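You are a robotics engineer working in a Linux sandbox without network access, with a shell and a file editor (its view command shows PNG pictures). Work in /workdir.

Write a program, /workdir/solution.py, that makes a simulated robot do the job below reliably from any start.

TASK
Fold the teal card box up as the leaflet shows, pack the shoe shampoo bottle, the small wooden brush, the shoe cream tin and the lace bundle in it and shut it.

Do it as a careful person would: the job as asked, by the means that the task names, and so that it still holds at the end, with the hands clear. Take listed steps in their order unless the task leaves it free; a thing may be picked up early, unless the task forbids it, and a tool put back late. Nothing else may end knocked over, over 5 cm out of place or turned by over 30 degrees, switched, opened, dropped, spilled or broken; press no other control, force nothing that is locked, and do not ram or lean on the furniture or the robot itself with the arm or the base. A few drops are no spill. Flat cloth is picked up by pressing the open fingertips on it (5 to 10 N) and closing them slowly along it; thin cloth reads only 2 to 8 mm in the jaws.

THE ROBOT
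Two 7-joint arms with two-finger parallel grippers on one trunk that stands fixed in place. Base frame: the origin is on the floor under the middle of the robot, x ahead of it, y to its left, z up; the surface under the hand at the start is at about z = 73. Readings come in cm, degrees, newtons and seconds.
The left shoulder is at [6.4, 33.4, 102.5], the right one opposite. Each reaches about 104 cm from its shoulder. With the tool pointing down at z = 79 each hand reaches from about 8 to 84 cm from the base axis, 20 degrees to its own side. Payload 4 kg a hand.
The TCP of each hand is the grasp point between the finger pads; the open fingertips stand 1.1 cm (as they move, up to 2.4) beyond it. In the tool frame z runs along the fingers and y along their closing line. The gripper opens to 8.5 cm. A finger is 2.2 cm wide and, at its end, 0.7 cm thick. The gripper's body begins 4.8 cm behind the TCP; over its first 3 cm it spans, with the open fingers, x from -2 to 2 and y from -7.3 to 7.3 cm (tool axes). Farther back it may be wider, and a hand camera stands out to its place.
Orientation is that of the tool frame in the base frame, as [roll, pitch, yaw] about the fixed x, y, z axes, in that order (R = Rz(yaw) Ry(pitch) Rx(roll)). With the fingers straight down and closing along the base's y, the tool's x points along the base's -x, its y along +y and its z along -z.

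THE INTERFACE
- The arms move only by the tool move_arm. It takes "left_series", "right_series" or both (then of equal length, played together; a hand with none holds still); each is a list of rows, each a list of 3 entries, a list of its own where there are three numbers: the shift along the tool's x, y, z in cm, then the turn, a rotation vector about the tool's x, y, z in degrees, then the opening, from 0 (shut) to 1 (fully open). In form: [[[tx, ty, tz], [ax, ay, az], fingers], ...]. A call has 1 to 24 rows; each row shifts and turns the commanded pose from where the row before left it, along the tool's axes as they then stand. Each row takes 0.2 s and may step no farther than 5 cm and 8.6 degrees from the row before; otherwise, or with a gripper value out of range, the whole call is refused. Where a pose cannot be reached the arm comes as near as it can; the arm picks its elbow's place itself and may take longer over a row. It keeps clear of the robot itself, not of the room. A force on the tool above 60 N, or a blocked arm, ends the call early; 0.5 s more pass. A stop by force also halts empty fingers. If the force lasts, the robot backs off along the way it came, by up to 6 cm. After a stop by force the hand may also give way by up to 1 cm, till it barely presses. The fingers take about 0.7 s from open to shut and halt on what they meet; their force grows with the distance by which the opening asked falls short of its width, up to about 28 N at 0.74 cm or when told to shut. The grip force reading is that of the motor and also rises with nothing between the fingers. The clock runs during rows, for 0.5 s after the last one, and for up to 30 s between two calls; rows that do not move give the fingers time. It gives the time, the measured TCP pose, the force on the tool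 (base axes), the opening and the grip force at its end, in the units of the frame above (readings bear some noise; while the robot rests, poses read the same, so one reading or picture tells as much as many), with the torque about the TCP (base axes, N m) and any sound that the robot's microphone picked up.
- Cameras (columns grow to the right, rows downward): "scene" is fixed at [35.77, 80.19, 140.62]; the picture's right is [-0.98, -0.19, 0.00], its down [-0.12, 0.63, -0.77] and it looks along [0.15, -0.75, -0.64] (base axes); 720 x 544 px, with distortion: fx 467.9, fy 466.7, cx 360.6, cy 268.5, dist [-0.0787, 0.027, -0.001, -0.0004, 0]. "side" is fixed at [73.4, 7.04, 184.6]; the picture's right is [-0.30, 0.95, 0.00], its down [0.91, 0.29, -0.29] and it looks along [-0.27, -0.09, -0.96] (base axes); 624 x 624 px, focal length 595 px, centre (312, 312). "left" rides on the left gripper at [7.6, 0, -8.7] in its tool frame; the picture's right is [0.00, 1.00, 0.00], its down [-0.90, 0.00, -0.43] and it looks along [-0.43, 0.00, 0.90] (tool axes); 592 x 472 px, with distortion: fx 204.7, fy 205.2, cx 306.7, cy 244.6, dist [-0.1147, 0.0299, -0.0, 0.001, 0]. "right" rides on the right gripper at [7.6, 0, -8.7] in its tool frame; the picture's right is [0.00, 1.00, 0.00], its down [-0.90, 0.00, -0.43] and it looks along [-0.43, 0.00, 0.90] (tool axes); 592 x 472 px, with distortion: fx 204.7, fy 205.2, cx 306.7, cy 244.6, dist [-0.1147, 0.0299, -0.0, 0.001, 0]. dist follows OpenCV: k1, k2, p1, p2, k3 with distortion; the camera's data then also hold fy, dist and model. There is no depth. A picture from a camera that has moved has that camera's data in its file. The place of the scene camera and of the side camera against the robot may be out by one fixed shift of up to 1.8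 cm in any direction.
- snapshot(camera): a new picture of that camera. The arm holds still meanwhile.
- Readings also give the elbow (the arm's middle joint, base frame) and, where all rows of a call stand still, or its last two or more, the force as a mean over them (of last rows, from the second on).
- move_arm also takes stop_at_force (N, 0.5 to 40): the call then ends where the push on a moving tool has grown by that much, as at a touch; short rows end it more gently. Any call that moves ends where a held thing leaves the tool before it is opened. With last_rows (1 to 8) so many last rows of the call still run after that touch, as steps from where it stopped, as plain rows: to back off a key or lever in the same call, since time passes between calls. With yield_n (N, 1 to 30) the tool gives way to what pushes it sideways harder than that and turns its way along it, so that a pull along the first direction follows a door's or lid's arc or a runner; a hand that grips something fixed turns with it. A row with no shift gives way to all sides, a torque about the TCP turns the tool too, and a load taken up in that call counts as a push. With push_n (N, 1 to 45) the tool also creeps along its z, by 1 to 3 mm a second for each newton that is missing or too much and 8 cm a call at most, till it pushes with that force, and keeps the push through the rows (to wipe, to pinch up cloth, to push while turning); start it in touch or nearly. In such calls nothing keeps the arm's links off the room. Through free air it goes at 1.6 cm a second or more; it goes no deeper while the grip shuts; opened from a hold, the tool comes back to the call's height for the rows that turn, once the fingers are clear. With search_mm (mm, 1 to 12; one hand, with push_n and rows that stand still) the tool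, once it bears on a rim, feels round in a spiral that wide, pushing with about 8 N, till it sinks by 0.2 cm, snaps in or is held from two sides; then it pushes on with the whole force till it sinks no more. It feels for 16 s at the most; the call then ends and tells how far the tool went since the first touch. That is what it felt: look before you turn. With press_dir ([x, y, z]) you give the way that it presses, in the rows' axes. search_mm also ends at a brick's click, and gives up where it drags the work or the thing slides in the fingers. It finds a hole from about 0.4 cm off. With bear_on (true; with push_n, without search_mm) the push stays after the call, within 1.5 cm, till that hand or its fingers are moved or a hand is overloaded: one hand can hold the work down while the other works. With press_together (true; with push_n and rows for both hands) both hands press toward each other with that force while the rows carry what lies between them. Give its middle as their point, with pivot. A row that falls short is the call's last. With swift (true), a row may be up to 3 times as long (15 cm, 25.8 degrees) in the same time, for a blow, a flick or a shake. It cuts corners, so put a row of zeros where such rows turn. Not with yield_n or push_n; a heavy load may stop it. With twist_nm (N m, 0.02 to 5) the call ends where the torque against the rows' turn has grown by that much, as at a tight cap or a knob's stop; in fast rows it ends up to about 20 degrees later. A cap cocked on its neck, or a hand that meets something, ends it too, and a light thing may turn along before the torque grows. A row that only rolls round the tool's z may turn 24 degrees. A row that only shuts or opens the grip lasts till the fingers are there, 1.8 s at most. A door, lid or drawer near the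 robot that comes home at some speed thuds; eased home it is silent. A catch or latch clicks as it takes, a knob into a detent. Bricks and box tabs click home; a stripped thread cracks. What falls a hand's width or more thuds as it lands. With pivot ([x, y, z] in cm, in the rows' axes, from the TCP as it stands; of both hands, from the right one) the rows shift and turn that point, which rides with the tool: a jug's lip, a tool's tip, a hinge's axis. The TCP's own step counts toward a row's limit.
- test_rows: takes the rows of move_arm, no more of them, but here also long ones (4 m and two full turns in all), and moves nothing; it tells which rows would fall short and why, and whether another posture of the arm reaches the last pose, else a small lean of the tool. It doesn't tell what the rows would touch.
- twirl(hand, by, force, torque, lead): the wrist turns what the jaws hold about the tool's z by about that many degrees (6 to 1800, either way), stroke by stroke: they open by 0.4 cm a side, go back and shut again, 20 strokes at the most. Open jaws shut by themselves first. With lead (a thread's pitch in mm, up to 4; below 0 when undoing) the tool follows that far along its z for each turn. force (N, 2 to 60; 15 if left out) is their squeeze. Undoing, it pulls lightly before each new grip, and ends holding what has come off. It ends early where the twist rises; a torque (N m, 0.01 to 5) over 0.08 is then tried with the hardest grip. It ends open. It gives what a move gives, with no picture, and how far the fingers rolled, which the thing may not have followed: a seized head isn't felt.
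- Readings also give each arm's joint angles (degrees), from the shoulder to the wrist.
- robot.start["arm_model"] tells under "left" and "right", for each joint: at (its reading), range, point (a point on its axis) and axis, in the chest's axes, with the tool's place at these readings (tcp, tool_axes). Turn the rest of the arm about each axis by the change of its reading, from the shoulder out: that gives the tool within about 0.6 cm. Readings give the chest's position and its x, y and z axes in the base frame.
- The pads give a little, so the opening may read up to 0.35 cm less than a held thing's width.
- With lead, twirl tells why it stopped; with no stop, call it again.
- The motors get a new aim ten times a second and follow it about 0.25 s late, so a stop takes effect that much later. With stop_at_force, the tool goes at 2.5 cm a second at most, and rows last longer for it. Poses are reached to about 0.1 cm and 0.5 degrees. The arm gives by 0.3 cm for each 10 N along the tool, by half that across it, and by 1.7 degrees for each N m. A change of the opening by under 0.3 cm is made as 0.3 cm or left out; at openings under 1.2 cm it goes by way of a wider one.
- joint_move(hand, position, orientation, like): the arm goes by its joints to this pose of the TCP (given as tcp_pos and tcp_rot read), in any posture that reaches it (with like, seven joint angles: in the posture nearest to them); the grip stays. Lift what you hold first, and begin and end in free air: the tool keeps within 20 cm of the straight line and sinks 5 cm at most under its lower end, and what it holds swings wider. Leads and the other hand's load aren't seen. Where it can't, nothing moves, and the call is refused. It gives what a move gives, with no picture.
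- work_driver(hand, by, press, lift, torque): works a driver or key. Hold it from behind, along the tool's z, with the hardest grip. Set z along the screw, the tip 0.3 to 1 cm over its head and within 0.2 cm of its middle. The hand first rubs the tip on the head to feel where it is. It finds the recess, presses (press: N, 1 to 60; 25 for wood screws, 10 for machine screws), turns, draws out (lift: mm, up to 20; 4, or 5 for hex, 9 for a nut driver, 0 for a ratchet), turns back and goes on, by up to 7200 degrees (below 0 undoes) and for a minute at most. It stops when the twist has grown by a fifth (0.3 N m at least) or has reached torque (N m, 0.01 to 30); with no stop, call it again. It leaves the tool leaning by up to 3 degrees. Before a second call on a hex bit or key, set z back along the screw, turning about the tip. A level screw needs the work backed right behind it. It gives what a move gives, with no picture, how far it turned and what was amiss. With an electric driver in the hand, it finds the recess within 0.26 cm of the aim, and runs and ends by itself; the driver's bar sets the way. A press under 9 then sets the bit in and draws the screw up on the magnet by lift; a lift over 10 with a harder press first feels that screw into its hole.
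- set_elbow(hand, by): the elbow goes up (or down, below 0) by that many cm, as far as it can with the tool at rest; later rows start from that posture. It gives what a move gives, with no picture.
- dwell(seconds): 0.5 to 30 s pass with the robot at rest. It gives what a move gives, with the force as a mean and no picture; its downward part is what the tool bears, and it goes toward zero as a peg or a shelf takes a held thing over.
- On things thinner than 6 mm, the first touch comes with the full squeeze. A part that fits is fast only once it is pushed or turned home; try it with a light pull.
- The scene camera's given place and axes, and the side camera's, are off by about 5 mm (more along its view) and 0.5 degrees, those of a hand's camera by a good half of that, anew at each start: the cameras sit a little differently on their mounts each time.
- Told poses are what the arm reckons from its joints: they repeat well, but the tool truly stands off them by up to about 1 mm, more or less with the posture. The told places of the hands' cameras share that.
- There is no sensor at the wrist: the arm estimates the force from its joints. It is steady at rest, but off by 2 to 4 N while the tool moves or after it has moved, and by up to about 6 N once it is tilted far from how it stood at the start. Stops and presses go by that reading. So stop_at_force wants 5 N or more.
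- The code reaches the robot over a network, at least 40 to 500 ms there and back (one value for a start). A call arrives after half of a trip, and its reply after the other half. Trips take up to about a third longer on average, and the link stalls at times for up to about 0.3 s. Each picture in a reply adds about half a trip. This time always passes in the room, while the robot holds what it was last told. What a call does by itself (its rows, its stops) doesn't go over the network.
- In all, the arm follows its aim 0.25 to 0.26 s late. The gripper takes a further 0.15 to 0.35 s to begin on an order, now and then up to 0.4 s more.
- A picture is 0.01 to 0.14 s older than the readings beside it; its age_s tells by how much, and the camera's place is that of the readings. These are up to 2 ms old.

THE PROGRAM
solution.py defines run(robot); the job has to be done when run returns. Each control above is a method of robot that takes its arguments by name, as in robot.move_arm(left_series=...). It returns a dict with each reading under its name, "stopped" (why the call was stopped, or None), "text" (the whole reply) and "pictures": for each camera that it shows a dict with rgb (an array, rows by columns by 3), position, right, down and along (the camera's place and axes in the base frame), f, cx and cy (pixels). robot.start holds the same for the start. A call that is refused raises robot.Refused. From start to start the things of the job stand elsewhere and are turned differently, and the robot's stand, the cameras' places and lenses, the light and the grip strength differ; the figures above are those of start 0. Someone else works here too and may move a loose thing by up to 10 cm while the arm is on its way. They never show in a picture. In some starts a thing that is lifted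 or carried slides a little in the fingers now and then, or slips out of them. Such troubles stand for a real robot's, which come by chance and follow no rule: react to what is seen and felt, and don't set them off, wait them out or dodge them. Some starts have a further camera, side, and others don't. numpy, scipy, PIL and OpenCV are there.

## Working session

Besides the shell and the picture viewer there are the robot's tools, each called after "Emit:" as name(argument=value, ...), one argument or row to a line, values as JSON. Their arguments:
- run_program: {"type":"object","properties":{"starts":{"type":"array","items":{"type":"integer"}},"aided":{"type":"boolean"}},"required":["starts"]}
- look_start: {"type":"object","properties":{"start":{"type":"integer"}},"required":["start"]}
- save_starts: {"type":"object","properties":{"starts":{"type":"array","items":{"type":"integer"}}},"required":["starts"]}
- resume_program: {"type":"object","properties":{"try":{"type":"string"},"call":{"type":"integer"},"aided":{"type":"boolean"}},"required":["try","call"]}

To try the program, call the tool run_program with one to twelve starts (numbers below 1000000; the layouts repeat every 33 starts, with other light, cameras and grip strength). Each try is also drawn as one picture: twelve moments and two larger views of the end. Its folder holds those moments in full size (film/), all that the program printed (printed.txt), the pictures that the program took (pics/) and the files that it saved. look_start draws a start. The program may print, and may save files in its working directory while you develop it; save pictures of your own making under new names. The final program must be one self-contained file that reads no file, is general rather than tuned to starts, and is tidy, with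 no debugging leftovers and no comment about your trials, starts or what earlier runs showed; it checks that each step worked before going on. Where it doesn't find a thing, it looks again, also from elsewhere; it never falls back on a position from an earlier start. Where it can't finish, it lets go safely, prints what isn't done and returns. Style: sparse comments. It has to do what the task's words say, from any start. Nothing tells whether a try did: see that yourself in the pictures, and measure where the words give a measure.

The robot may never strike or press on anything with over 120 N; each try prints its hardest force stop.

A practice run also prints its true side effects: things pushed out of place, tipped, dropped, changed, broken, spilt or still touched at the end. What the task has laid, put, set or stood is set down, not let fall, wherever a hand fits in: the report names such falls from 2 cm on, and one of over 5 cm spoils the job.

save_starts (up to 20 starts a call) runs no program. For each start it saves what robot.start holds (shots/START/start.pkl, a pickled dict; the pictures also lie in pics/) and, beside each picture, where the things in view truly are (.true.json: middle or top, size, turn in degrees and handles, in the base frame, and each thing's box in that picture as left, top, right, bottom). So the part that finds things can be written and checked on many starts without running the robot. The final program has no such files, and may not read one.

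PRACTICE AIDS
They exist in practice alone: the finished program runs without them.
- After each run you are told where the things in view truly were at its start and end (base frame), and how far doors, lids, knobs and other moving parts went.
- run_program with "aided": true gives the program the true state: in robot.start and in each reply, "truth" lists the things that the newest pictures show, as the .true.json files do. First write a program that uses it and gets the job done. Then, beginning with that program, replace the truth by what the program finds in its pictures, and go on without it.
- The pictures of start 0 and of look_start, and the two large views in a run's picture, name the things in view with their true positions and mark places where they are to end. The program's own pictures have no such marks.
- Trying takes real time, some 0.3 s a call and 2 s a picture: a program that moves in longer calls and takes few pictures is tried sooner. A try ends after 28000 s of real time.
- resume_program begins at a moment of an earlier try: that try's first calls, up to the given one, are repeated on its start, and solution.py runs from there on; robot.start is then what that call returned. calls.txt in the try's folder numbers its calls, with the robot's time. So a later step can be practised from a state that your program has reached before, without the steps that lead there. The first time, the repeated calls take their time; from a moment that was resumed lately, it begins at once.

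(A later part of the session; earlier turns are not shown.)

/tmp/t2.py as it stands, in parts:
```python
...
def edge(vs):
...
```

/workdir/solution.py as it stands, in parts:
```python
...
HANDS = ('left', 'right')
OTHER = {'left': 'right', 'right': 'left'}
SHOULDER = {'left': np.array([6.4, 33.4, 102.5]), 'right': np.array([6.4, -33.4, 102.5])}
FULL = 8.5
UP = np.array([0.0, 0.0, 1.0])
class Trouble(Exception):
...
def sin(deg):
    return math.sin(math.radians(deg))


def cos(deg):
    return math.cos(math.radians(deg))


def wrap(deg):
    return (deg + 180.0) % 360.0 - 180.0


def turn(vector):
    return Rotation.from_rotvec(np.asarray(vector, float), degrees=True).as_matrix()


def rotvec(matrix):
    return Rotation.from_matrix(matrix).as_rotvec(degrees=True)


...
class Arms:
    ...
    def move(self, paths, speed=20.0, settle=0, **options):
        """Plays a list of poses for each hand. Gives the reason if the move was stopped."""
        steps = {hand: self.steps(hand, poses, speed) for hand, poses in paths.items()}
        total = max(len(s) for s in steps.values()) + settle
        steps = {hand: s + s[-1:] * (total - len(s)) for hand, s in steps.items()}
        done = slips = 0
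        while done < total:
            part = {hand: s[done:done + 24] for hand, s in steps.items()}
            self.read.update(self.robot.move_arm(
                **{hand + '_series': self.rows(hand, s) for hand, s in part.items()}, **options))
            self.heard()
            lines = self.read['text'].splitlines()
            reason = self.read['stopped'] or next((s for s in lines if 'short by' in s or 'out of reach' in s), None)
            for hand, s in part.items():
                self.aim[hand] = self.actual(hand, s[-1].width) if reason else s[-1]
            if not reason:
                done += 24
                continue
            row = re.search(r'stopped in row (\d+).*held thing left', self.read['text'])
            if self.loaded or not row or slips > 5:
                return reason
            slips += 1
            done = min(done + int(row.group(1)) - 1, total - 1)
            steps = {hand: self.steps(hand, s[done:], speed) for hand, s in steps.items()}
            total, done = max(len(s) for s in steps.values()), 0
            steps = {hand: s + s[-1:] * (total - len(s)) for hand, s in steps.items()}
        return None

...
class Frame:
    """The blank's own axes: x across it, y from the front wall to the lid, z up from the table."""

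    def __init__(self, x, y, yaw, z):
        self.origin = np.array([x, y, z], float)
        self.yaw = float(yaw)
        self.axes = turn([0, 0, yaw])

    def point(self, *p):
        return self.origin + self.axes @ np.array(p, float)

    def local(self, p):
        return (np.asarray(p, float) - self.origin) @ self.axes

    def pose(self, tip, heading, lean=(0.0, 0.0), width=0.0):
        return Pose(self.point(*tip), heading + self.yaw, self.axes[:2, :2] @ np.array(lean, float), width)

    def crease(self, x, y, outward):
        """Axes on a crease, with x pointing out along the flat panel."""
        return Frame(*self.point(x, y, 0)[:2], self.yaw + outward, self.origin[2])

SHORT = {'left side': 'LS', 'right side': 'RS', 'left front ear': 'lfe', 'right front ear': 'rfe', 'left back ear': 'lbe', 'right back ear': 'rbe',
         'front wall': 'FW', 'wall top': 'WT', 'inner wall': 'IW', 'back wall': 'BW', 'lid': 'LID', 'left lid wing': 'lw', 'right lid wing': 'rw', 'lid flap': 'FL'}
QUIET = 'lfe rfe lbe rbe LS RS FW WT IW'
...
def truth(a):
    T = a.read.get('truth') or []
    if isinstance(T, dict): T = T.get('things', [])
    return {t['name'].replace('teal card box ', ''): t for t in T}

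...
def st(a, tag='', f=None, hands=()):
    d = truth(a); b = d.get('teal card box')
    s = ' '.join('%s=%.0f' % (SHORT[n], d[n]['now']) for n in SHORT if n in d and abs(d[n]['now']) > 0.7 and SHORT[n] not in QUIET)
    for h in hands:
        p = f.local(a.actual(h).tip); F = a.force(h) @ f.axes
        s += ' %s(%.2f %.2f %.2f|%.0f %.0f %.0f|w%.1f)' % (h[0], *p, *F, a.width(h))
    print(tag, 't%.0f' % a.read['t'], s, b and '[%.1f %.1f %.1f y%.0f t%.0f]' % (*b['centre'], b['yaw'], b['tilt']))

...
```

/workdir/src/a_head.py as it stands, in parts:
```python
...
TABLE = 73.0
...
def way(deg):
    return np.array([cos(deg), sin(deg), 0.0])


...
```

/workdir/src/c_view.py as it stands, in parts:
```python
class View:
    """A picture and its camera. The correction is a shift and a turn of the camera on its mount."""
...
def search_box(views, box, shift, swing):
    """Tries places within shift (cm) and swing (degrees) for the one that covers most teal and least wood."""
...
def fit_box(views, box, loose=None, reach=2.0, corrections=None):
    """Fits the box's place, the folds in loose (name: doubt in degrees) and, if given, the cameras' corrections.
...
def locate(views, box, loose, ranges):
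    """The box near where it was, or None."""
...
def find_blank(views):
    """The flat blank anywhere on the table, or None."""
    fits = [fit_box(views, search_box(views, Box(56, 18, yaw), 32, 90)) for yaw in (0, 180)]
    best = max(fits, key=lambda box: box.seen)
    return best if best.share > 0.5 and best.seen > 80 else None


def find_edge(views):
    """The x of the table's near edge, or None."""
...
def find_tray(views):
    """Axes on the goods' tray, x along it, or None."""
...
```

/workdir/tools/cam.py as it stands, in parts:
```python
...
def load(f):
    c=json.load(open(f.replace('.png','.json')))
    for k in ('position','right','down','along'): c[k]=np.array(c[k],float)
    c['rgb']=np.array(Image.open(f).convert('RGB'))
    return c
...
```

View /workdir/view/s.png

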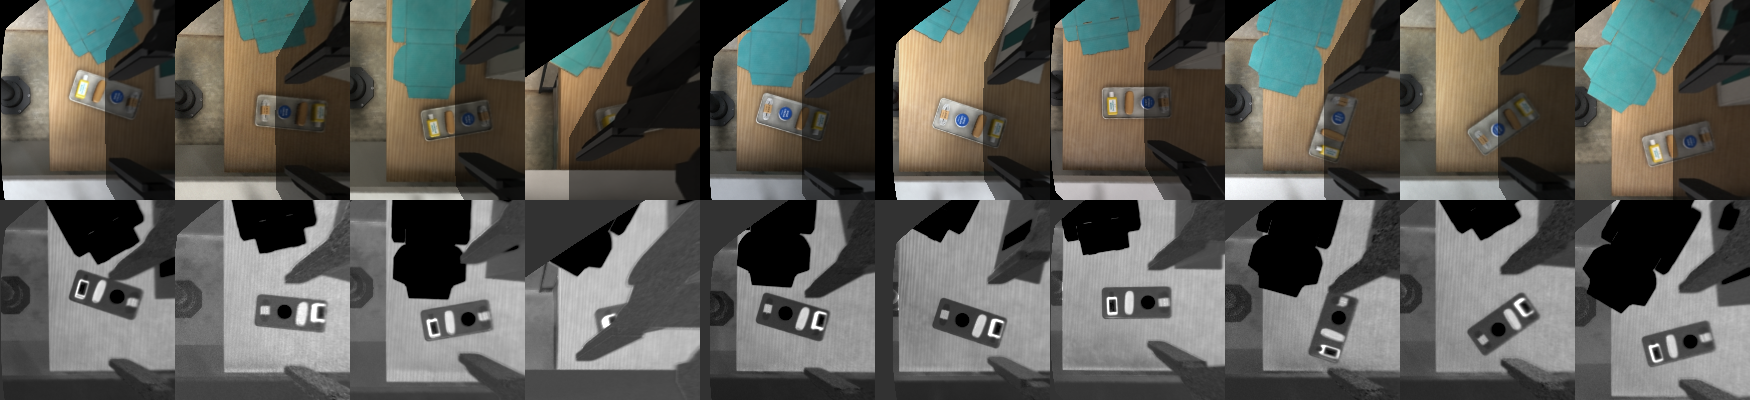

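```bash
cd /workdir/src; python3 - <<'E'
s=open('c_view.py').read()
s=s.replace('''    fits = [fit_box(views, search_box(views, Box(56, 18, yaw), 32, 90)) for yaw in (0, 180)]
    best = max(fits, key=lambda box: box.seen)
    return best if best.share > 0.5 and best.seen > 80 else None
''','''    guesses = [search_box(views, Box(56, 18, yaw), 32, 90) for yaw in (0, 180)]
    fits = [fit_box(views, guess, corrections={view.camera: None for view in views}) for guess in guesses]
    best = max(fits, key=lambda box: box.seen)
    return best if best.share > 0.5 and best.seen > 80 else None
''')
open('c_view.py','w').write(s)
E
cat > d_arms.py <<'E'
def finger_reach(width):
    """How far the fingertips stand beyond the TCP at this opening."""
    return 2.36 - 1.26 * (max(width - 0.8, 0.0) / 7.7) ** 2.15


def bearing(hand, point):
    return math.degrees(math.atan2(point[1] - SHOULDER[hand][1], point[0] - SHOULDER[hand][0]))


def distance(hand, point):
    return math.hypot(point[0] - SHOULDER[hand][0], point[1] - SHOULDER[hand][1])


class Pose:
    """A hand: the point between its fingertips, the heading of its camera, the lean of its wrist, its opening."""

    def __init__(self, tip, heading, lean=(0.0, 0.0), width=0.0):
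        self.tip = np.array(tip, float)
        self.heading = float(heading)
        self.lean = np.array(lean, float)
        self.width = float(width)

    def but(self, **changes):
        return Pose(**{**vars(self), **changes})

    def raised(self, by):
        return self.but(tip=self.tip + UP * by)

    def above(self, height):
        return self.raised(max(TABLE + height - self.tip[2], 0))

    def axes(self):
        return turn([-self.lean[1], self.lean[0], 0]) @ turn([0, 0, self.heading]) @ np.diag([1.0, -1.0, -1.0])

    def tcp(self):
        return self.tip - self.axes()[:, 2] * finger_reach(self.width)

    def wrist(self):
        return self.tcp() - self.axes()[:, 2] * 31.0

    def stretch(self, hand):
        return np.linalg.norm(self.wrist() - SHOULDER[hand])

    def reachable(self, hand):
        """The same pose, leaning toward the shoulder as far as the arm's length calls for."""
        pose = self
        while pose.stretch(hand) > 68.5 and np.linalg.norm(pose.lean) < 50:
            pose = pose.but(lean=pose.lean - 2 * way(bearing(hand, self.tip))[:2])
        return pose

    def toward(self, goal, part):
        return Pose(*(a + (b - a) * part for a, b in zip(vars(self).values(), vars(goal).values())))


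def pressing(point, toward, lean, heading):
    """Shut fingers that lean toward a direction and touch the point with their lowest edge."""
    half = 1.1 * abs(cos(heading - toward)) + 0.55 * abs(sin(heading - toward))
    return Pose(point + UP * half * sin(lean), heading, lean * way(toward)[:2])


class Arms:
    """Moves the hands through absolute poses and keeps the commanded ones."""

    def __init__(self, robot):
        self.robot = robot
        self.read = dict(robot.start)
        self.aim = {}
        self.loaded = False
        self.clicks = 0
        for hand in HANDS:
            pose = self.actual(hand, min(self.width(hand), FULL))
            roll = self.read[hand + '_joint angles'][6]
            guess = bearing(hand, pose.tip) + (roll if hand == 'right' else -roll)
            self.aim[hand] = pose.but(heading=guess + wrap(pose.heading - guess))

    def actual(self, hand, width=None):
        width = self.width(hand) if width is None else width
        axes = Rotation.from_euler('xyz', self.read[hand + '_tcp_rot'], degrees=True).as_matrix()
        back = -axes[:, 2]
        side = math.hypot(back[0], back[1])
        lean = back[:2] / max(side, 1e-9) * math.degrees(math.atan2(side, back[2]))
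        flat = turn([lean[1], -lean[0], 0]) @ axes
        heading = math.degrees(math.atan2(flat[1, 0], flat[0, 0]))
        if hand in self.aim:
            heading = self.aim[hand].heading + wrap(heading - self.aim[hand].heading)
        return Pose(np.array(self.read[hand + '_tcp_pos']) + axes[:, 2] * finger_reach(width), heading, lean, width)

    def force(self, hand):
        return np.array(self.read[hand + '_wrist_force'], float)

    def width(self, hand):
        return self.read[hand + '_width']

    def steps(self, hand, poses, speed):
        out, last = [], self.aim[hand]
        for pose in poses:
            middle = bearing(hand, pose.wrist())
            pose = pose.but(heading=middle + wrap(pose.heading - middle))
            swing = math.hypot(pose.heading - last.heading, np.linalg.norm(pose.lean - last.lean))
            count = max(1, math.ceil(np.linalg.norm(pose.tip - last.tip) / (0.2 * speed) - 1e-6),
                        math.ceil(np.linalg.norm(pose.tcp() - last.tcp()) / 4.5), math.ceil(swing / 7.5))
            while any(self.too_long(last.toward(pose, i / count), last.toward(pose, (i + 1) / count)) for i in range(count)):
                count += 1
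            out += [last.toward(pose, (i + 1) / count) for i in range(count)]
            last = pose
        return out

    def too_long(self, last, pose):
        shift, swing, _ = self.row(last, pose)
        return np.linalg.norm(shift) > 4.9 or np.linalg.norm(swing) > 8.5

    @staticmethod
    def row(last, pose):
        axes = last.axes()
        return [(axes.T @ (pose.tcp() - last.tcp())).tolist(), rotvec(axes.T @ pose.axes()).tolist(),
                float(np.clip(pose.width / FULL, 0, 1))]

    def take(self, reply):
        self.read.update(reply)
        self.clicks += sum(line.count('click') for line in reply['text'].splitlines() if line.startswith('heard'))

    def move(self, paths, speed=22.0, settle=0, **options):
        """Plays a list of poses for each hand, and raises Trouble where that is stopped or falls short."""
        steps = {hand: self.steps(hand, poses, speed) + poses[-1:] * 0 for hand, poses in paths.items()}
        steps = {hand: s + s[-1:] * settle for hand, s in steps.items()}
        restarts = 0
        while any(steps.values()):
            count = min(max(map(len, steps.values())), 24)
            part = {hand: (s + s[-1:] * count)[:count] for hand, s in steps.items() if s}
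            self.take(self.robot.move_arm(**options, **{
                hand + '_series': [self.row(*pair) for pair in zip([self.aim[hand]] + s, s)] for hand, s in part.items()}))
            text = self.read['text']
            reason = self.read['stopped'] or next((s for s in text.splitlines() if 'out of reach' in s), None)
            for hand, s in part.items():
                self.aim[hand] = self.actual(hand, s[-1].width) if reason else s[-1]
            if not reason:
                steps = {hand: s[count:] for hand, s in steps.items()}
                continue
            row = re.search(r'stopped in row (\d+).*held thing left', text)
            if self.loaded or not row or restarts > 5:
                raise Trouble(reason)
            restarts += 1
            steps = {hand: self.steps(hand, steps[hand][min(int(row.group(1)), len(steps[hand])) - 1:], speed) for hand in part}

    def go(self, hand, *poses, **options):
        self.move({hand: list(poses)}, **options)

    def travel(self, goals, height=10.0, settle=1):
        """Takes each hand up, across and down to its goal."""
        paths = {}
        for hand, goal in goals.items():
            paths[hand] = [self.aim[hand].above(height), goal.above(height), goal]
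        self.move(paths, settle=settle)

    def wait(self, seconds):
        self.take(self.robot.dwell(seconds=seconds))

    def picture(self, camera):
        return self.robot.snapshot(camera=camera)['pictures'][camera]


E
sed -i 's/ + poses\[-1:\] \* 0 for hand/ for hand/' d_arms.py
cat > e_job.py <<'E'
class Bench:
    """What is known of the table, the tray and the box, and the moves that all steps share."""

    def __init__(self, robot):
        self.robot = robot
        self.arms = Arms(robot)
        self.corrections = {hand: np.zeros(6) for hand in HANDS}
        self.box = self.edge = self.tray = None
        self.latched = False

    def view(self, camera):
        return View(camera, self.arms.picture(camera), self.corrections.get(camera, np.zeros(6)))

    def overlook(self, hand, point, heading, height=20.0):
        """A pose whose camera has the point in the free half of its picture."""
        tip = np.array([*point[:2], TABLE + height]) - way(heading) * 6
        return Pose(tip, heading, width=FULL).reachable(hand)

    def rest(self, hand):
        return Pose((min(self.edge + 8, 46), 52 if hand == 'left' else -20, TABLE + 22), 0)

    def survey(self):
        """Finds the blank, the table's edge and the tray, and measures how the hands' cameras sit."""
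        arms = self.arms
        views = [View(hand, self.robot.start['pictures'][hand]) for hand in HANDS]
        for x, y in ((50, 25), (42, 10), (58, 35), (None, None)):
            self.box, self.edge = find_blank(views), find_edge(views)
            if self.box and self.edge:
                break
            if x is None:
                raise Trouble('the blank or the edge of the table is nowhere to be seen')
            arms.travel({'left': self.overlook('left', (x, y), -90, 28), 'right': self.overlook('right', (x, y - 45), 90, 28)}, 24)
            views = [self.view(hand) for hand in HANDS]
        for attempt in range(3):
            middle = self.box.point(0, 8, 0)
            beside = (self.edge + 20 + 6 * attempt, -26 - 5 * attempt)
            views = []
            for left, right in ((-90, (beside, 0, 24)), (90, ((self.edge + 10, middle[1] - 22), 90, 16))):
                arms.travel({'left': self.overlook('left', middle + (0, 8, 0), left, 19),
                             'right': self.overlook('right', *right)}, 16, settle=2)
                views += [self.view(hand) for hand in HANDS]
            self.tray = find_tray(views[1::2]) or self.tray
            self.edge = find_edge(views) or self.edge
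            first, last = find_blank(views[:1]), find_blank(views[2:3])
            self.box = last or first or self.box
            if first and last and np.linalg.norm(first.origin - last.origin) < 1.2 and abs(wrap(first.yaw - last.yaw)) < 2:
                self.box = fit_box(views, last, corrections=self.corrections)
                if self.tray:
                    return
        if not self.tray:
            raise Trouble('the tray is nowhere to be seen')

    def look(self, *hands, unsure=None, ranges=None):
        """Updates the box from the hands' cameras. Gives how far it had moved."""
        fixed = ('front', 'top', 'inner') if self.latched else ()
        loose = {name: 3.0 for name, angle in self.box.folds.items() if angle and name not in fixed}
        loose.update({name: 15.0 for name in [*(unsure or ()), *(ranges or ())]})
        found = locate([self.view(hand) for hand in hands], self.box, loose, ranges)
        if not found:
            raise Trouble('lost sight of the box')
        moved = np.linalg.norm(found.origin - self.box.origin) + abs(wrap(found.yaw - self.box.yaw)) / 4
        self.box = found
        return moved

    def approach(self, goals, cameras, height=10.0):
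        """Brings the hands over their places on the box, following it if it has been moved meanwhile."""
        for _ in range(4):
            self.arms.travel(goals(), height)
            if self.look(*cameras) < 1.5:
                return
        raise Trouble('the box does not stay in place')

    def withdraw(self):
        """Opens the fingers where they are and lifts both hands clear."""
        arms = self.arms
        arms.loaded = False
        for hand in sorted(HANDS, key=lambda hand: -arms.width(hand)):
            pose = arms.actual(hand)
            if pose.tip[2] > TABLE + 15:
                continue
            if pose.width > 0.15:
                pose = pose.but(width=min(max(pose.width + 1, 6), FULL)).raised(0.3)
            for path, settle in (([pose], 3), ([pose.above(16)], 0)):
                try:
                    arms.go(hand, *path, speed=12, settle=settle)
                except Trouble:
                    pass

    def inspect(self, ranges=None):
        """Looks the whole box over, from elsewhere if need be."""
        arms = self.arms
        height = 16 + 23 * sin(min(self.box.folds['back'], 90)) * 0.7
        arms.travel({'right': self.rest('right')}, height, settle=0)
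        for heading, shift in ((90, 0), (-90, 8), (0, 0)):
            arms.travel({'left': self.overlook('left', self.box.point(0, 3, 0) + (0, shift, 0), heading, height + 4)}, height)
            try:
                return self.look('left', ranges=ranges)
            except Trouble:
                continue
        raise Trouble('lost sight of the box')

    def attempt(self, what, action, done, ranges=None, tries=4):
        """Runs a step until it is seen to have worked."""
        for count in range(tries):
            if done():
                return
            try:
                action(count)
            except Trouble as trouble:
                print(f'{what}: {trouble}')
                self.withdraw()
                self.inspect(ranges)
        if not done():
            raise Trouble(f'could not {what}')

    def hold(self, hand, pose, force):
        """Presses shut fingers on the card with this force."""
        arms = self.arms
        arms.go(hand, pose.raised(1.3), settle=1)
        free, z = arms.force(hand)[2], 0.3 - 0.035 * force
        for _ in range(3):
            arms.go(hand, pose.raised(z), speed=4, settle=1)
            miss = force - (arms.force(hand)[2] - free)
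            if miss < 4:
                return
            z -= 0.04 * miss

    def tray_side(self, low, high):
        """The largest y that the tray takes up between these two x."""
        rim = [self.tray.point(13.75 * a, 6.25 * b, 0) for t in np.linspace(-1, 1, 21)
               for a, b in ((t, 1), (t, -1), (1, t), (-1, t))]
        return max(y - 2 * max(low - x, x - high, 0) for x, y, _ in rim)

    def slide(self, name, route):
        """Pinches a standing wall and leads the box along a route of (x, y, yaw, tilt)."""
        arms = self.arms
        depth = -0.34 if name == 'front' else 0.1

        def grip(box, z, width, tilt=0.0):
            crease = box.crease(name)
            r = 0.15 + (depth - 0.15) * cos(tilt) + z * sin(tilt)
            return crease.pose((r, 0, z * cos(tilt) + (0.2 - depth) * sin(tilt)), facing, (tilt, 0), width)

        end = self.box.moved(*route[-1][:3])
        facing = min((90, -90), key=lambda d: max(
            abs(wrap(box.crease(name).yaw + d - bearing('left', box.crease(name).origin))) for box in (self.box, end)))
        self.approach(lambda: {'left': grip(self.box, 10, 4.5)}, ['left'])
        arms.go('left', grip(self.box, 3, 4.5))
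        arms.go('left', grip(self.box, 3, 0), settle=4)
        if not 0.15 < arms.width('left') < 1.6:
            raise Trouble('the wall is not between the fingers')
        last, path = np.array([*self.box.origin[:2], self.box.yaw, 0.0]), []
        for place in np.array(route, float):
            place[2] = last[2] + wrap(place[2] - last[2])
            count = math.ceil(max(np.linalg.norm(place[:2] - last[:2]) / 1.6, abs(place[2:] - last[2:]).max() / 4, 1))
            for x, y, yaw, tilt in np.linspace(last, place, count + 1)[1:]:
                path.append(grip(self.box.moved(x, y, yaw), 3, 0, tilt))
            last = place
        arms.loaded = True
        try:
            arms.go('left', *path, settle=1)
        finally:
            arms.loaded = False
            here = arms.actual('left')
            yaw = here.heading - facing - PANELS[name].outward
            origin = here.tip - Box(0, 0, yaw).crease(name).point(depth, 0, 0)
            self.box = self.box.moved(*origin[:2], wrap(yaw))
        arms.go('left', grip(end, 3, 4.5), settle=3)
        arms.go('left', grip(end, 13, 4.5), settle=1)
        self.look('left')


E
cat > f_fold.py <<'E'
LENGTH = {'side': 5.8, 'wing': 5.1, 'inner': 6.05, 'flap': 5.3}


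def curl(wall, inner, along, out=0.0):
    """A point of the inner wall in the front crease's axes, with both walls at these slopes."""
    middle = (wall + inner) / 2
    return (5.81 * cos(wall) + 0.68 * cos(middle) + along * cos(inner) + out * sin(inner),
            0.15 + 5.81 * sin(wall) + 0.68 * sin(middle) + along * sin(inner) - out * cos(inner))


class Folder(Bench):
    """The steps of the leaflet."""

    def lid_left(self):
        return cos(self.box.yaw) > 0

    def drag_goal(self):
        x = self.edge + 11
        if self.lid_left():
            return Frame(x, max(self.tray_side(x - 17, x + 17) + 26.5, 16), 0)
        return Frame(x, max(self.tray_side(x - 11, x + 11) + 41.5, self.tray_side(x - 17, x + 17) + 35, 18), 180)

    def placed(self):
        goal = self.drag_goal()
        dx, dy, _ = self.box.origin - goal.origin
        return abs(dx) < 1.4 and -1.5 < dy < 3 and abs(wrap(self.box.yaw - goal.yaw)) < 3.5

    def drag(self, _):
        """Moves the flat blank toward its place under two fingertips, which slip a little as they go."""
        arms = self.arms
        goal = self.drag_goal()
        spots = dict(zip(HANDS if self.lid_left() else HANDS[::-1], (26, -18)))

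        def strokes():
            box, out = self.box, {}
            far = max(np.linalg.norm(goal.point(0, y, 0) - box.point(0, y, 0)) for y in spots.values())
            part = min(1, 13 / far)
            aim = Frame(*(box.origin + (goal.origin - box.origin) * part)[:2], box.yaw + wrap(goal.yaw - box.yaw) * part)
            for hand, y in spots.items():
                while box.point(0, y, 0)[0] < self.edge + 3 and abs(y) > 8:
                    y *= 0.9
                shift = aim.point(0, y, 0) - box.point(0, y, 0)
                start = box.point(0, y, 0) - box.axes[:, 0] * 0.3 * (shift @ box.axes[:, 0])
                ends = start, np.maximum(start + shift * 1.45, (self.edge + 3, -100, 0))
                lean = math.degrees(math.asin(np.clip((max(distance(hand, p) for p in ends) - 67) / 33.4, 0, 0.75)))
                out[hand] = [pressing(p, bearing(hand, start) + 180, lean, bearing(hand, start)) for p in ends]
            return out, int(4 + far * part * 1.2)

        self.approach(lambda: {hand: s[0].raised(9) for hand, s in strokes()[0].items()}, HANDS, 8)
        if self.placed():
            return
        lines, count = strokes()
        arms.move({hand: [start.raised(1.2)] for hand, (start, _) in lines.items()})
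        arms.move({hand: [start.raised(-0.1)] for hand, (start, _) in lines.items()}, speed=3, settle=1)
        arms.move({hand: [start.toward(end, (i + 1) / count).raised(-0.1) for i in range(count)]
                   for hand, (start, end) in lines.items()}, settle=1)
        arms.move({hand: [arms.aim[hand].raised(10)] for hand in HANDS}, settle=1)
        shifts = [(end.tip - start.tip) / 1.45 for start, end in lines.values()]
        ends = [self.box.point(0, y, 0) + shift for y, shift in zip(spots.values(), shifts)]
        along = ends[0] - ends[1]
        middle = (18 * ends[0] + 26 * ends[1]) / 44
        self.box = self.box.moved(*middle[:2], math.degrees(math.atan2(along[1], along[0])) - 90)
        self.look(*HANDS)

    def pry(self, hand, crease, length, y, heading, count):
        """Lifts a flat panel a little, by the friction of a finger pushed against its cut edge."""
        arms = self.arms

        def at(r, z):
            return crease.pose((r + 0.55, y, z), heading, (2, 0))

        inward = cos(crease.yaw - bearing(hand, crease.origin))
        deeper = 0.08 * (count % 2)
        arms.go(hand, at(length + 0.6, 0.8), settle=1)
        arms.go(hand, at(length + 0.6, -0.2 - deeper), speed=3)
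        push, z = 1.9, min(-0.1, -0.15 - 0.45 * inward) - deeper
        arms.go(hand, at(length, -0.12 - 0.1 * max(inward, 0) - deeper), at(length - push, z), speed=2)
        z += 0.5
        arms.go(hand, at(length - push, z), speed=0.6, settle=1)
        for _ in range(2):
            miss = 18 - arms.force(hand) @ crease.axes[:, 0]
            if miss < 2:
                break
            if miss > 12:
                raise Trouble('the finger slipped over the edge of the card')
            push += 0.12 * miss
            z -= 0.022 * inward * miss
            arms.go(hand, at(length - push, z), speed=2, settle=1)
        arms.go(hand, *[at(length * cos(t) - push, z + (length - 0.5) * (sin(t) - sin(3))) for t in range(5, 39, 3)])
        if arms.force(hand) @ crease.axes[:, 0] < 6:
            raise Trouble('the card slipped off the finger')
        arms.go(hand, at(length + 1.2, 3.5), speed=8)

    def stand(self, hand, name, y, heading, count):
        """Stands a flat panel of the held blank up, and ends with it pinched."""
        arms = self.arms
        length = LENGTH[name if isinstance(name, str) else name[0]]

        def crease():
            return self.box.at(0, -15.3, -90) if name == 'inner' else self.box.crease(name)

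        def at(r, z, width=6.5, lean=5):
            return crease().pose((r - width / 2, y, z + width / 2 * sin(lean)), heading, (lean, 0), width)

        if self.box.folds[name] < 20:
            self.look(hand)
            self.pry(hand, crease(), length, y, heading, count)
            self.box.folds[name] = 14.0
        arms.go(hand, at(length + 1.0, 9), settle=3)
        self.look(hand)
        scale = length / 5.8
        arms.go(hand, at(length + 1.0, 3))
        arms.go(hand, at(length + 1.0, 0.2), speed=10)
        arms.go(hand, *[at(r * scale, z * scale) for r, z in
                        ((4.7, 0.2), (4.5, 1.0), (4.2, 1.7), (3.8, 2.3), (3.2, 2.8), (2.4, 3.1))], speed=2.5)
        arms.go(hand, at(1.0, 3.5 * scale, 3, 0), at(0.15, 3.6 * scale, 0, 0), speed=3, settle=3)
        if not 0.12 < arms.width(hand) < 0.8:
            raise Trouble('the card is not between the fingers')
        self.box.folds[name] = 45.0

    def bend_over(self, hand, name, y, heading, top, seconds):
        """Creases a panel well past upright, since card springs back."""
        arms = self.arms
        crease, length = self.box.crease(name), LENGTH[name[0]]
        radius = length - 0.9

        def at(r, z):
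            return crease.pose((r - 1.25, y, z), heading, width=2.5)

        def bent(angle):
            return at(radius * cos(angle) + 0.15 * sin(angle), 0.15 + radius * sin(angle) - 0.15 * cos(angle))

        arms.go(hand, at(0.6, length * 0.62), settle=2)
        arms.go(hand, *map(bent, [*range(90, top, 6), top]), settle=1)
        extra = 0
        for _ in range(3):
            lag = arms.actual(hand).tip[2] - bent(top).tip[2]
            if lag < 0.25:
                break
            extra = min(extra + lag * 0.7, 1.0)
            arms.go(hand, bent(top).raised(-extra), settle=4)
        arms.go(hand, bent(top).raised(-0.4 * extra))
        arms.wait(seconds)
        arms.go(hand, *map(bent, range(top, 90, -10)), at(1.25, radius), at(1.25, 10), at(4, 13), settle=1)
        self.box.folds[name] = top * 0.58

    def fold_up(self, name, count):
        """Folds a side or a lid wing up with one hand while the other holds the blank down."""
        arms = self.arms
        kind = name[0]
        outside = self.box.crease(name).point(LENGTH[kind] + 2, 0, 0)
        hand = 'left' if distance('left', outside) > 26 else 'right'
        holder = OTHER[hand]
        sign = math.copysign(1, self.box.crease(name).axes[1, 1])
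        if hand == 'left':
            pry_y, bend_y, hold_y, toward = (1, 1, -1, -90) if kind == 'side' else (0, 2.5, -2, -90)
        else:
            pry_y, bend_y, hold_y, toward = (0, 0, 0, 20) if kind == 'side' else (-2, -2, -1, 20)

        def held():
            spot = self.box.crease(name).point(-abs(PANELS[name].hinge[0]), hold_y * sign, 0)
            return pressing(spot, toward, 35 if kind == 'side' else 38, toward)

        def hover():
            return self.box.crease(name).pose((LENGTH[kind] + 1.2, pry_y * sign, 10), 90 * sign)

        if hand == 'right':
            self.approach(lambda: {holder: held().raised(11)}, [holder])
            self.approach(lambda: {hand: hover()}, [hand])
        else:
            arms.travel({hand: hover(), holder: self.rest(holder).toward(held().raised(11), 0.7)}, settle=0)
            self.approach(lambda: {hand: hover(), holder: held().raised(11)}, [hand])
        self.hold(holder, held(), 32)
        self.stand(hand, name, pry_y * sign, 90 * sign, count)
        more = 8 if self.bent.get(name) else 0
        self.bend_over(hand, name, bend_y * sign, 90 * sign, (150 if kind == 'side' else 162) + more, 5 + more)
        self.bent[name] = True
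        if kind == 'side':
            self.box.folds.update({('ear', name[1], end): -10.0 for end in (1, -1)})
        self.look(hand, unsure=[name] + [('ear', name[1], end) for end in (1, -1) if kind == 'side'])
        arms.go(holder, arms.aim[holder].raised(12))
        if hand == 'right':
            arms.travel({'right': self.rest('right')}, settle=0)

    def fold_ear(self, name, _):
        arms = self.arms
        _, side, end = name
        slope = min(self.box.folds['side', side], 90)
        up = np.array([side * cos(slope), 0, sin(slope)])
        inward = np.array([-side * sin(slope), 0, cos(slope)])
        away = bearing('left', self.box.point(side * 10, end * 9, 0))
        heading = min((90, 270), key=lambda d: abs(wrap(self.box.yaw + d + side * end * 69 - away)))
        begin = float(np.clip(self.box.folds[name], -20, 90))

        def at(angle, width, height=3.2):
            point = np.array([side * 10.15, end * 8.82, 0.15]) + up * height + 4.3 * (
                cos(angle) * np.array([0, end, 0]) + sin(angle) * inward)
            return self.box.pose(point, heading + side * end * angle, (side * (90 - slope), 0), width)

        def held():
            return pressing(self.box.point(-side * 6, -19 if self.lid_left() else 19, 0), -90, 35, -90)

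        if self.holding == side:
            self.approach(lambda: {'left': at(begin, 6, 10.5)}, ['left'])
        else:
            self.approach(lambda: {'left': at(begin, 6, 10.5), 'right': held().raised(11)}, ['left'])
            self.hold('right', held(), 15)
            self.look('left')
        self.holding = None
        arms.go('left', at(begin, 6))
        arms.go('left', at(begin, 0), speed=2, settle=4)
        if not 0.12 < arms.width('left') < 0.8:
            raise Trouble('the ear is not between the fingers')
        arms.go('left', *[at(angle, 0) for angle in np.linspace(begin, 150, math.ceil((150 - begin) / 6) + 1)[1:]], settle=1)
        arms.wait(4.5)
        arms.go('left', *[at(angle, 0) for angle in range(144, 83, -6)])
        arms.go('left', at(84, 3), settle=3)
        arms.go('left', at(84, 3, 11), settle=1)
        self.box.folds[name] = 84.0
        self.look('left', unsure=[name])
        self.holding = side

    def roll_front(self, count):
        """Raises the front wall, rolls the inner wall over the ears and presses its tabs home."""
        arms = self.arms
        hand = 'right' if self.lid_left() else 'left'
        holder = OTHER[hand]
        sign = 1 if self.lid_left() else -1
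        heading = 90 * sign

        def held():
            return pressing(self.box.point(0, 3, 0), self.box.yaw + 90, 35, self.box.yaw + 90 - heading)

        def at(r, z, width, lean=0):
            return self.box.crease('front').pose(
                (r - width / 2 * cos(lean), 0, z + width / 2 * sin(lean)), heading, (lean, 0), width)

        self.holding = None
        flat = self.box.folds['front'] < 20
        self.approach(lambda: {hand: at(13.4, 10 if flat else 14, 0), holder: held().raised(13)}, [hand], 12)
        self.hold(holder, held(), 30)
        if flat:
            self.stand(hand, 'inner', 0, heading, count)
            arms.go(hand, *[at(*curl(wall, 90, 3.3), 0) for wall in range(5, 51, 5)], speed=5)
            arms.go(hand, at(*curl(50, 90, 3.3, 0.15), 2), settle=2)
            arms.go(hand, *[at(*curl(wall, inner, 4.2, 0.15), 2)
                            for wall, inner in ((60, 112), (75, 131), (90, 149), (90, 165), (88, 182))], speed=4)
            arms.go(hand, at(-3.5, 9, 2), at(1, 10, 2), at(3, 13, 2), speed=8)
            self.box.folds.update({'front': 45.0, 'top': 2.0, 'inner': 41.0})
        arms.go(hand, at(11.5, 11, 5.5, 20), settle=1)
        self.look(hand, unsure=['front', 'inner'])
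        arms.go(hand, at(11.5, 9, 5.5, 45), at(11.5, 4.9, 5.5, 45))
        arms.go(hand, *[at(*place) for place in (
            (7, 4.9, 5.5, 45), (3.9, 4.9, 5.5, 45), (2, 4.5, 5.5, 45), (0.3, 4.1, 5.5, 45), (0.15, 4.1, 5.0, 30),
            (0.15, 4.1, 4.5, 15), (0.15, 3.9, 4.0, 0))], speed=3, settle=1)
        for z, width in ((2.4, 3.5), (1.7, 2.2), (1.7, 1.2)):
            arms.go(hand, at(0.15, z, width), speed=3, settle=1)
        self.box.folds.update({'front': 90.0, 'top': 50.0, 'inner': 124.0})
        crease = self.box.crease('front')
        cage = crease.pose((-0.45, 2 * sign, 1.9), heading, (0, 15 * sign), 1.5)
        arms.go(hand, crease.pose((-0.45, 0, 1.9), heading, width=1.5), cage, speed=3, settle=2)

        def press(z):
            return crease.pose((-0.6, -5 * sign, z), heading, (-20, -20 * sign))

        arms.go(holder, arms.aim[holder].raised(13), press(14), press(7.9), settle=1)
        arms.clicks = 0
        for z in (4.5, 4.2, 3.9):
            arms.go(holder, press(z), speed=2, settle=1)
            for width in (1.2, 0, 1.3):
                arms.go(hand, cage.but(width=width), settle=5)
            if arms.clicks >= 2 or arms.force(holder)[2] > 48:
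                break
        arms.go(holder, press(14))
        arms.go(hand, cage.but(width=6.5), settle=4)
        arms.move({hand: [cage.but(width=6.5).raised(11)], holder: [self.rest(holder)]}, settle=1)
        if not arms.clicks:
            raise Trouble('the tabs did not click home')
        self.latched = True
        self.box.folds.update({'front': 90.0, 'top': 88.0, 'inner': 92.0})
        self.box.folds.update({(kind, side, *end): 89.0 for side in (1, -1) for kind, end in (('side', ()), ('ear', (-1,)))})
        self.look(hand)

    def lid_place(self):
        x = self.edge + 11.5
        return x, max(self.tray_side(x - 14, x + 14) + 14, 4)

    def lid_ready(self):
        dx, dy = self.box.origin[:2] - self.lid_place()
        return abs(dx) < 1.5 and abs(dy) < 2.5 and abs(wrap(self.box.yaw)) < 5

    def turn_box(self, _):
        """Brings the box beside the tray with its lid pointing away from it."""
        route = [(*self.lid_place(), 0, 0)]
        if abs(wrap(self.box.yaw)) > 40:
            x = min(self.edge + 18, 55.5)
            y = max(SHOULDER['left'][1] - math.sqrt(68 ** 2 - (x + 11.7) ** 2), self.tray_side(x - 15, x + 15) + 19, 4)
            route = [(x, y, yaw, 15) for yaw in (135, 90, 45) if yaw < self.box.yaw % 360 - 10]
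            route = [(*self.box.origin[:2], self.box.yaw, 15), *route, (self.lid_place()[0], y, 15, 15), (*self.lid_place(), 0, 0)]
        self.arms.travel({'right': self.rest('right').but(tip=(self.edge + 4, -30, TABLE + 22))}, settle=0)
        self.slide('front', route)

    def fold_tray(self):
        """Leaflet steps 2 to 5."""
        self.attempt('lay the blank straight', self.drag, self.placed, tries=10)
        near = -1 if self.lid_left() else 1
        for side in (near, -near):
            name = ('side', side)
            self.attempt('fold a side up', lambda count: self.fold_up(name, count),
                         lambda: self.box.folds[name] > 83, {name: (0, 96)}, 6)
        self.attempt('make room for the ears', lambda _: self.slide(('side', -near), [(47.5, *self.box.origin[1:2], self.box.yaw, 0)]),
                     lambda: self.box.origin[0] > 45.5)
        for side in (near, -near):
            for end in (1, -1):
                name = ('ear', side, end)
                self.attempt('fold an ear in', lambda count: self.fold_ear(name, count),
                             lambda: self.box.folds[name] > 70, {name: (-24, 96)})
        self.attempt('lock the front wall', self.roll_front, lambda: self.latched, {'front': (0, 90), 'inner': (0, 120)}, 6)
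        self.attempt('move the box beside the tray', self.turn_box, self.lid_ready)


E
python3 - <<'E'
s=open('e_job.py').read()
s=s.replace("        self.latched = False\n","        self.latched = False\n        self.holding = None\n        self.bent = {}\n")
s=s.replace("        arms.loaded = False\n        for hand in sorted","        arms.loaded = False\n        self.holding = None\n        for hand in sorted")
open('e_job.py','w').write(s)
E
cat > ../dev/trace.py <<'E'

# ---- development tracer (never in the final program) ----
import sys, pickle, base64, time
LOG = open('trace.txt', 'w')
TRUE = {('side', -1): 'left side', ('side', 1): 'right side', ('ear', -1, -1): 'left front ear', ('ear', 1, -1): 'right front ear',
        ('ear', -1, 1): 'left back ear', ('ear', 1, 1): 'right back ear', 'front': 'front wall', 'top': 'wall top', 'inner': 'inner wall',
        'back': 'back wall', 'lid': 'lid', ('wing', -1): 'left lid wing', ('wing', 1): 'right lid wing', 'flap': 'lid flap'}
AB = dict(zip(TRUE, 'LS RS lfe rfe lbe rbe FW WT IW BW LID lw rw FL'.split()))
class Spy:
    def __init__(self, robot):
        self.r, self.start, self.Refused, self.n, self.t, self.truth = robot, robot.start, robot.Refused, FIRST, robot.start.get('t', 0), {}
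        self.last = {}; self.job = None; self.see(robot.start)
    def see(self, reply):
        T = reply.get('truth') or []
        if isinstance(T, dict): T = T.get('things', [])
        self.now = {t['name'].replace('teal card box ', ''): t for t in T}
        self.truth.update(self.now)
    def __getattr__(self, name):
        def call(**k):
            reply = getattr(self.r, name)(**k); self.n += 1; self.t = reply.get('t', self.t); self.see(reply)
            for line in reply.get('text', '').split('\n'):
                if line.startswith(('stopped in', 'heard')) or 'out of reach' in line: log('  ! ' + line[:200])
            return reply
        return call
def log(s):
    print('%d %.0f %s' % (SPY.n, SPY.t, s), file=LOG, flush=True)
def caller():
    f = sys._getframe(2)
    while f.f_code.co_name in ('go', 'travel', '_move', 'approach', '_look', '<lambda>'): f = f.f_back
    return '%s:%d' % (f.f_code.co_name, f.f_lineno)
def changes():
    out = ''
    for k, n in TRUE.items():
        if n in SPY.now and abs(SPY.now[n]['now'] - SPY.last.get(k, 0)) > 1.5:
            SPY.last[k] = SPY.now[n]['now']; out += ' %s=%.0f' % (AB[k], SPY.last[k])
    b = SPY.now.get('teal card box')
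    if b:
        v = np.array([*b['centre'], b['yaw'] / 4, b['tilt'] / 4])
        if abs(v - SPY.last.get('box', 0)).max() > 0.25:
            SPY.last['box'] = v; out += ' [%.1f %.1f %.1f y%.0f t%.0f]' % (*b['centre'], b['yaw'], b['tilt'])
    return out
def true_yaw():
    d = SPY.now; b = d['teal card box']; c = np.array(b['centre'][:2]); ys = []
    for n, off in (('front wall', 90), ('back wall', -90), ('left side', 180), ('right side', 0)):
        if n in d:
            v = np.array(d[n]['pivot'][:2]) - c; ys.append(wrap(math.degrees(math.atan2(v[1], v[0])) + off - b['yaw']))
    return b['yaw'] + (0.7 * np.mean(ys) if ys else 0)
_move0, _look0, _att0, _view0 = Arms.move, Bench.look, Bench.attempt, Bench.view
def _move(self, paths, *a, **k):
    who = caller()
    try: _move0(self, paths, *a, **k)
    finally:
        s = ''; box = SPY.job.box if SPY.job and SPY.job.box else Frame(0, 0, 0)
        for h in HANDS:
            F = self.force(h) @ box.axes
            if h in paths or abs(F).max() > 45:
                s += ' %s(%.1f %.1f %.2f|%.0f %.0f %.0f|w%.1f)' % (h[0], *box.local(self.actual(h).tip), *F, self.width(h))
        log(who + s + changes())
LOOKS = []
def _look(self, *hands, **k):
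    who = caller(); before = self.box; n0 = SPY.n; t0 = time.process_time()
    try:
        r = _look0(self, *hands, **k)
    except Trouble:
        log('LOOK FAILED %s %s' % (who, changes())); raise
    finally:
        LOOKS.append(dict(n=n0, hands=hands, k=k, box=(*before.origin[:2], before.yaw, dict(before.folds)), cor=dict(self.corrections), latched=self.latched, truth=SPY.now))
        pickle.dump(LOOKS, open('looks.pkl', 'wb'))
    b = self.box; s = ''
    if 'teal card box' in SPY.now:
        s = 'err %.2f %.2f %.1f' % (*(b.origin[:2] - SPY.now['teal card box']['centre'][:2]), wrap(b.yaw - true_yaw()))
        s += ''.join(' %s%+.0f' % (AB[p], b.folds[p] - SPY.now[n]['now']) for p, n in TRUE.items() if n in SPY.now and abs(b.folds[p] - SPY.now[n]['now']) > 2.5)
    log('LOOK %s %s seen %.0f sh %.2f wr %.3f db %.2f %s cpu%.1f' % (who, hands[0][0], b.seen, b.share, b.wrong, b.doubt, s, time.process_time() - t0))
    return r
def state(job):
    d = {k: v for k, v in vars(job).items() if k not in ('robot', 'arms', 'box', 'tray')}
    d['box'] = job.box and (*job.box.origin[:2], job.box.yaw, job.box.folds); d['tray'] = job.tray and (*job.tray.origin[:2], job.tray.yaw)
    d['aim'] = {h: vars(p) for h, p in job.arms.aim.items()}
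    return d
STATES = {}
def _att(self, what, action, done, *a, **k):
    def act(count):
        STATES[SPY.n] = pickle.loads(pickle.dumps(state(self))); pickle.dump(STATES, open('states.pkl', 'wb'))
        log('== %s %d' % (what, count)); return action(count)
    return _att0(self, what, act, done, *a, **k)
Arms.move, Bench.look, Bench.attempt = _move, _look, _att
def spied(robot, cls):
    global SPY
    SPY = Spy(robot); job = SPY.job = cls(SPY)
    if RESUME:
        d = pickle.loads(base64.b64decode(RESUME))
        job.arms.aim = {h: Pose(**v) for h, v in d.pop('aim').items()}
        job.box, job.tray = Box(*d.pop('box')), Frame(*d.pop('tray')); vars(job).update(d)
    return job
E
cat > ../dev/mk.py <<'E'
#!/usr/bin/env python3
"""mk.py main.py [run_folder call] -> solution.py with tracer"""
import sys,glob,pickle,base64,py_compile
s=''.join(open(f).read() for f in sorted(glob.glob('/workdir/src/[a-y]_*.py')))
first,res=0,''
if len(sys.argv)>2:
    first=int(sys.argv[3]); res=base64.b64encode(pickle.dumps(pickle.load(open(glob.glob('/workdir/runs/%s*/states.pkl'%sys.argv[2])[0],'rb'))[first])).decode()
s+='FIRST=%d\nRESUME=%r\n'%(first,res)+open('/workdir/dev/trace.py').read()+open(sys.argv[1]).read()
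open('/workdir/solution.py','w').write(s); py_compile.compile('/workdir/solution.py',doraise=True); print('built')
E
cat > ../dev/m1.py <<'E'
def run(robot):
    job = spied(robot, Folder)
    job.survey()
    print('edge %.1f tray %.0f %.0f %.0f' % (job.edge, *job.tray.origin[:2], job.tray.yaw), {h: c.round(2).tolist() for h, c in job.corrections.items()})
    job.attempt('lay the blank straight', job.drag, job.placed, tries=10)
    job.attempt('end', lambda c: None, lambda: False, tries=1) if 0 else None
    STATES[SPY.n] = state(job); pickle.dump(STATES, open('states.pkl', 'wb')); print('end', SPY.n, SPY.t)
E
cd ..; python3 dev/mk.py dev/m1.py
```

```text
built
```

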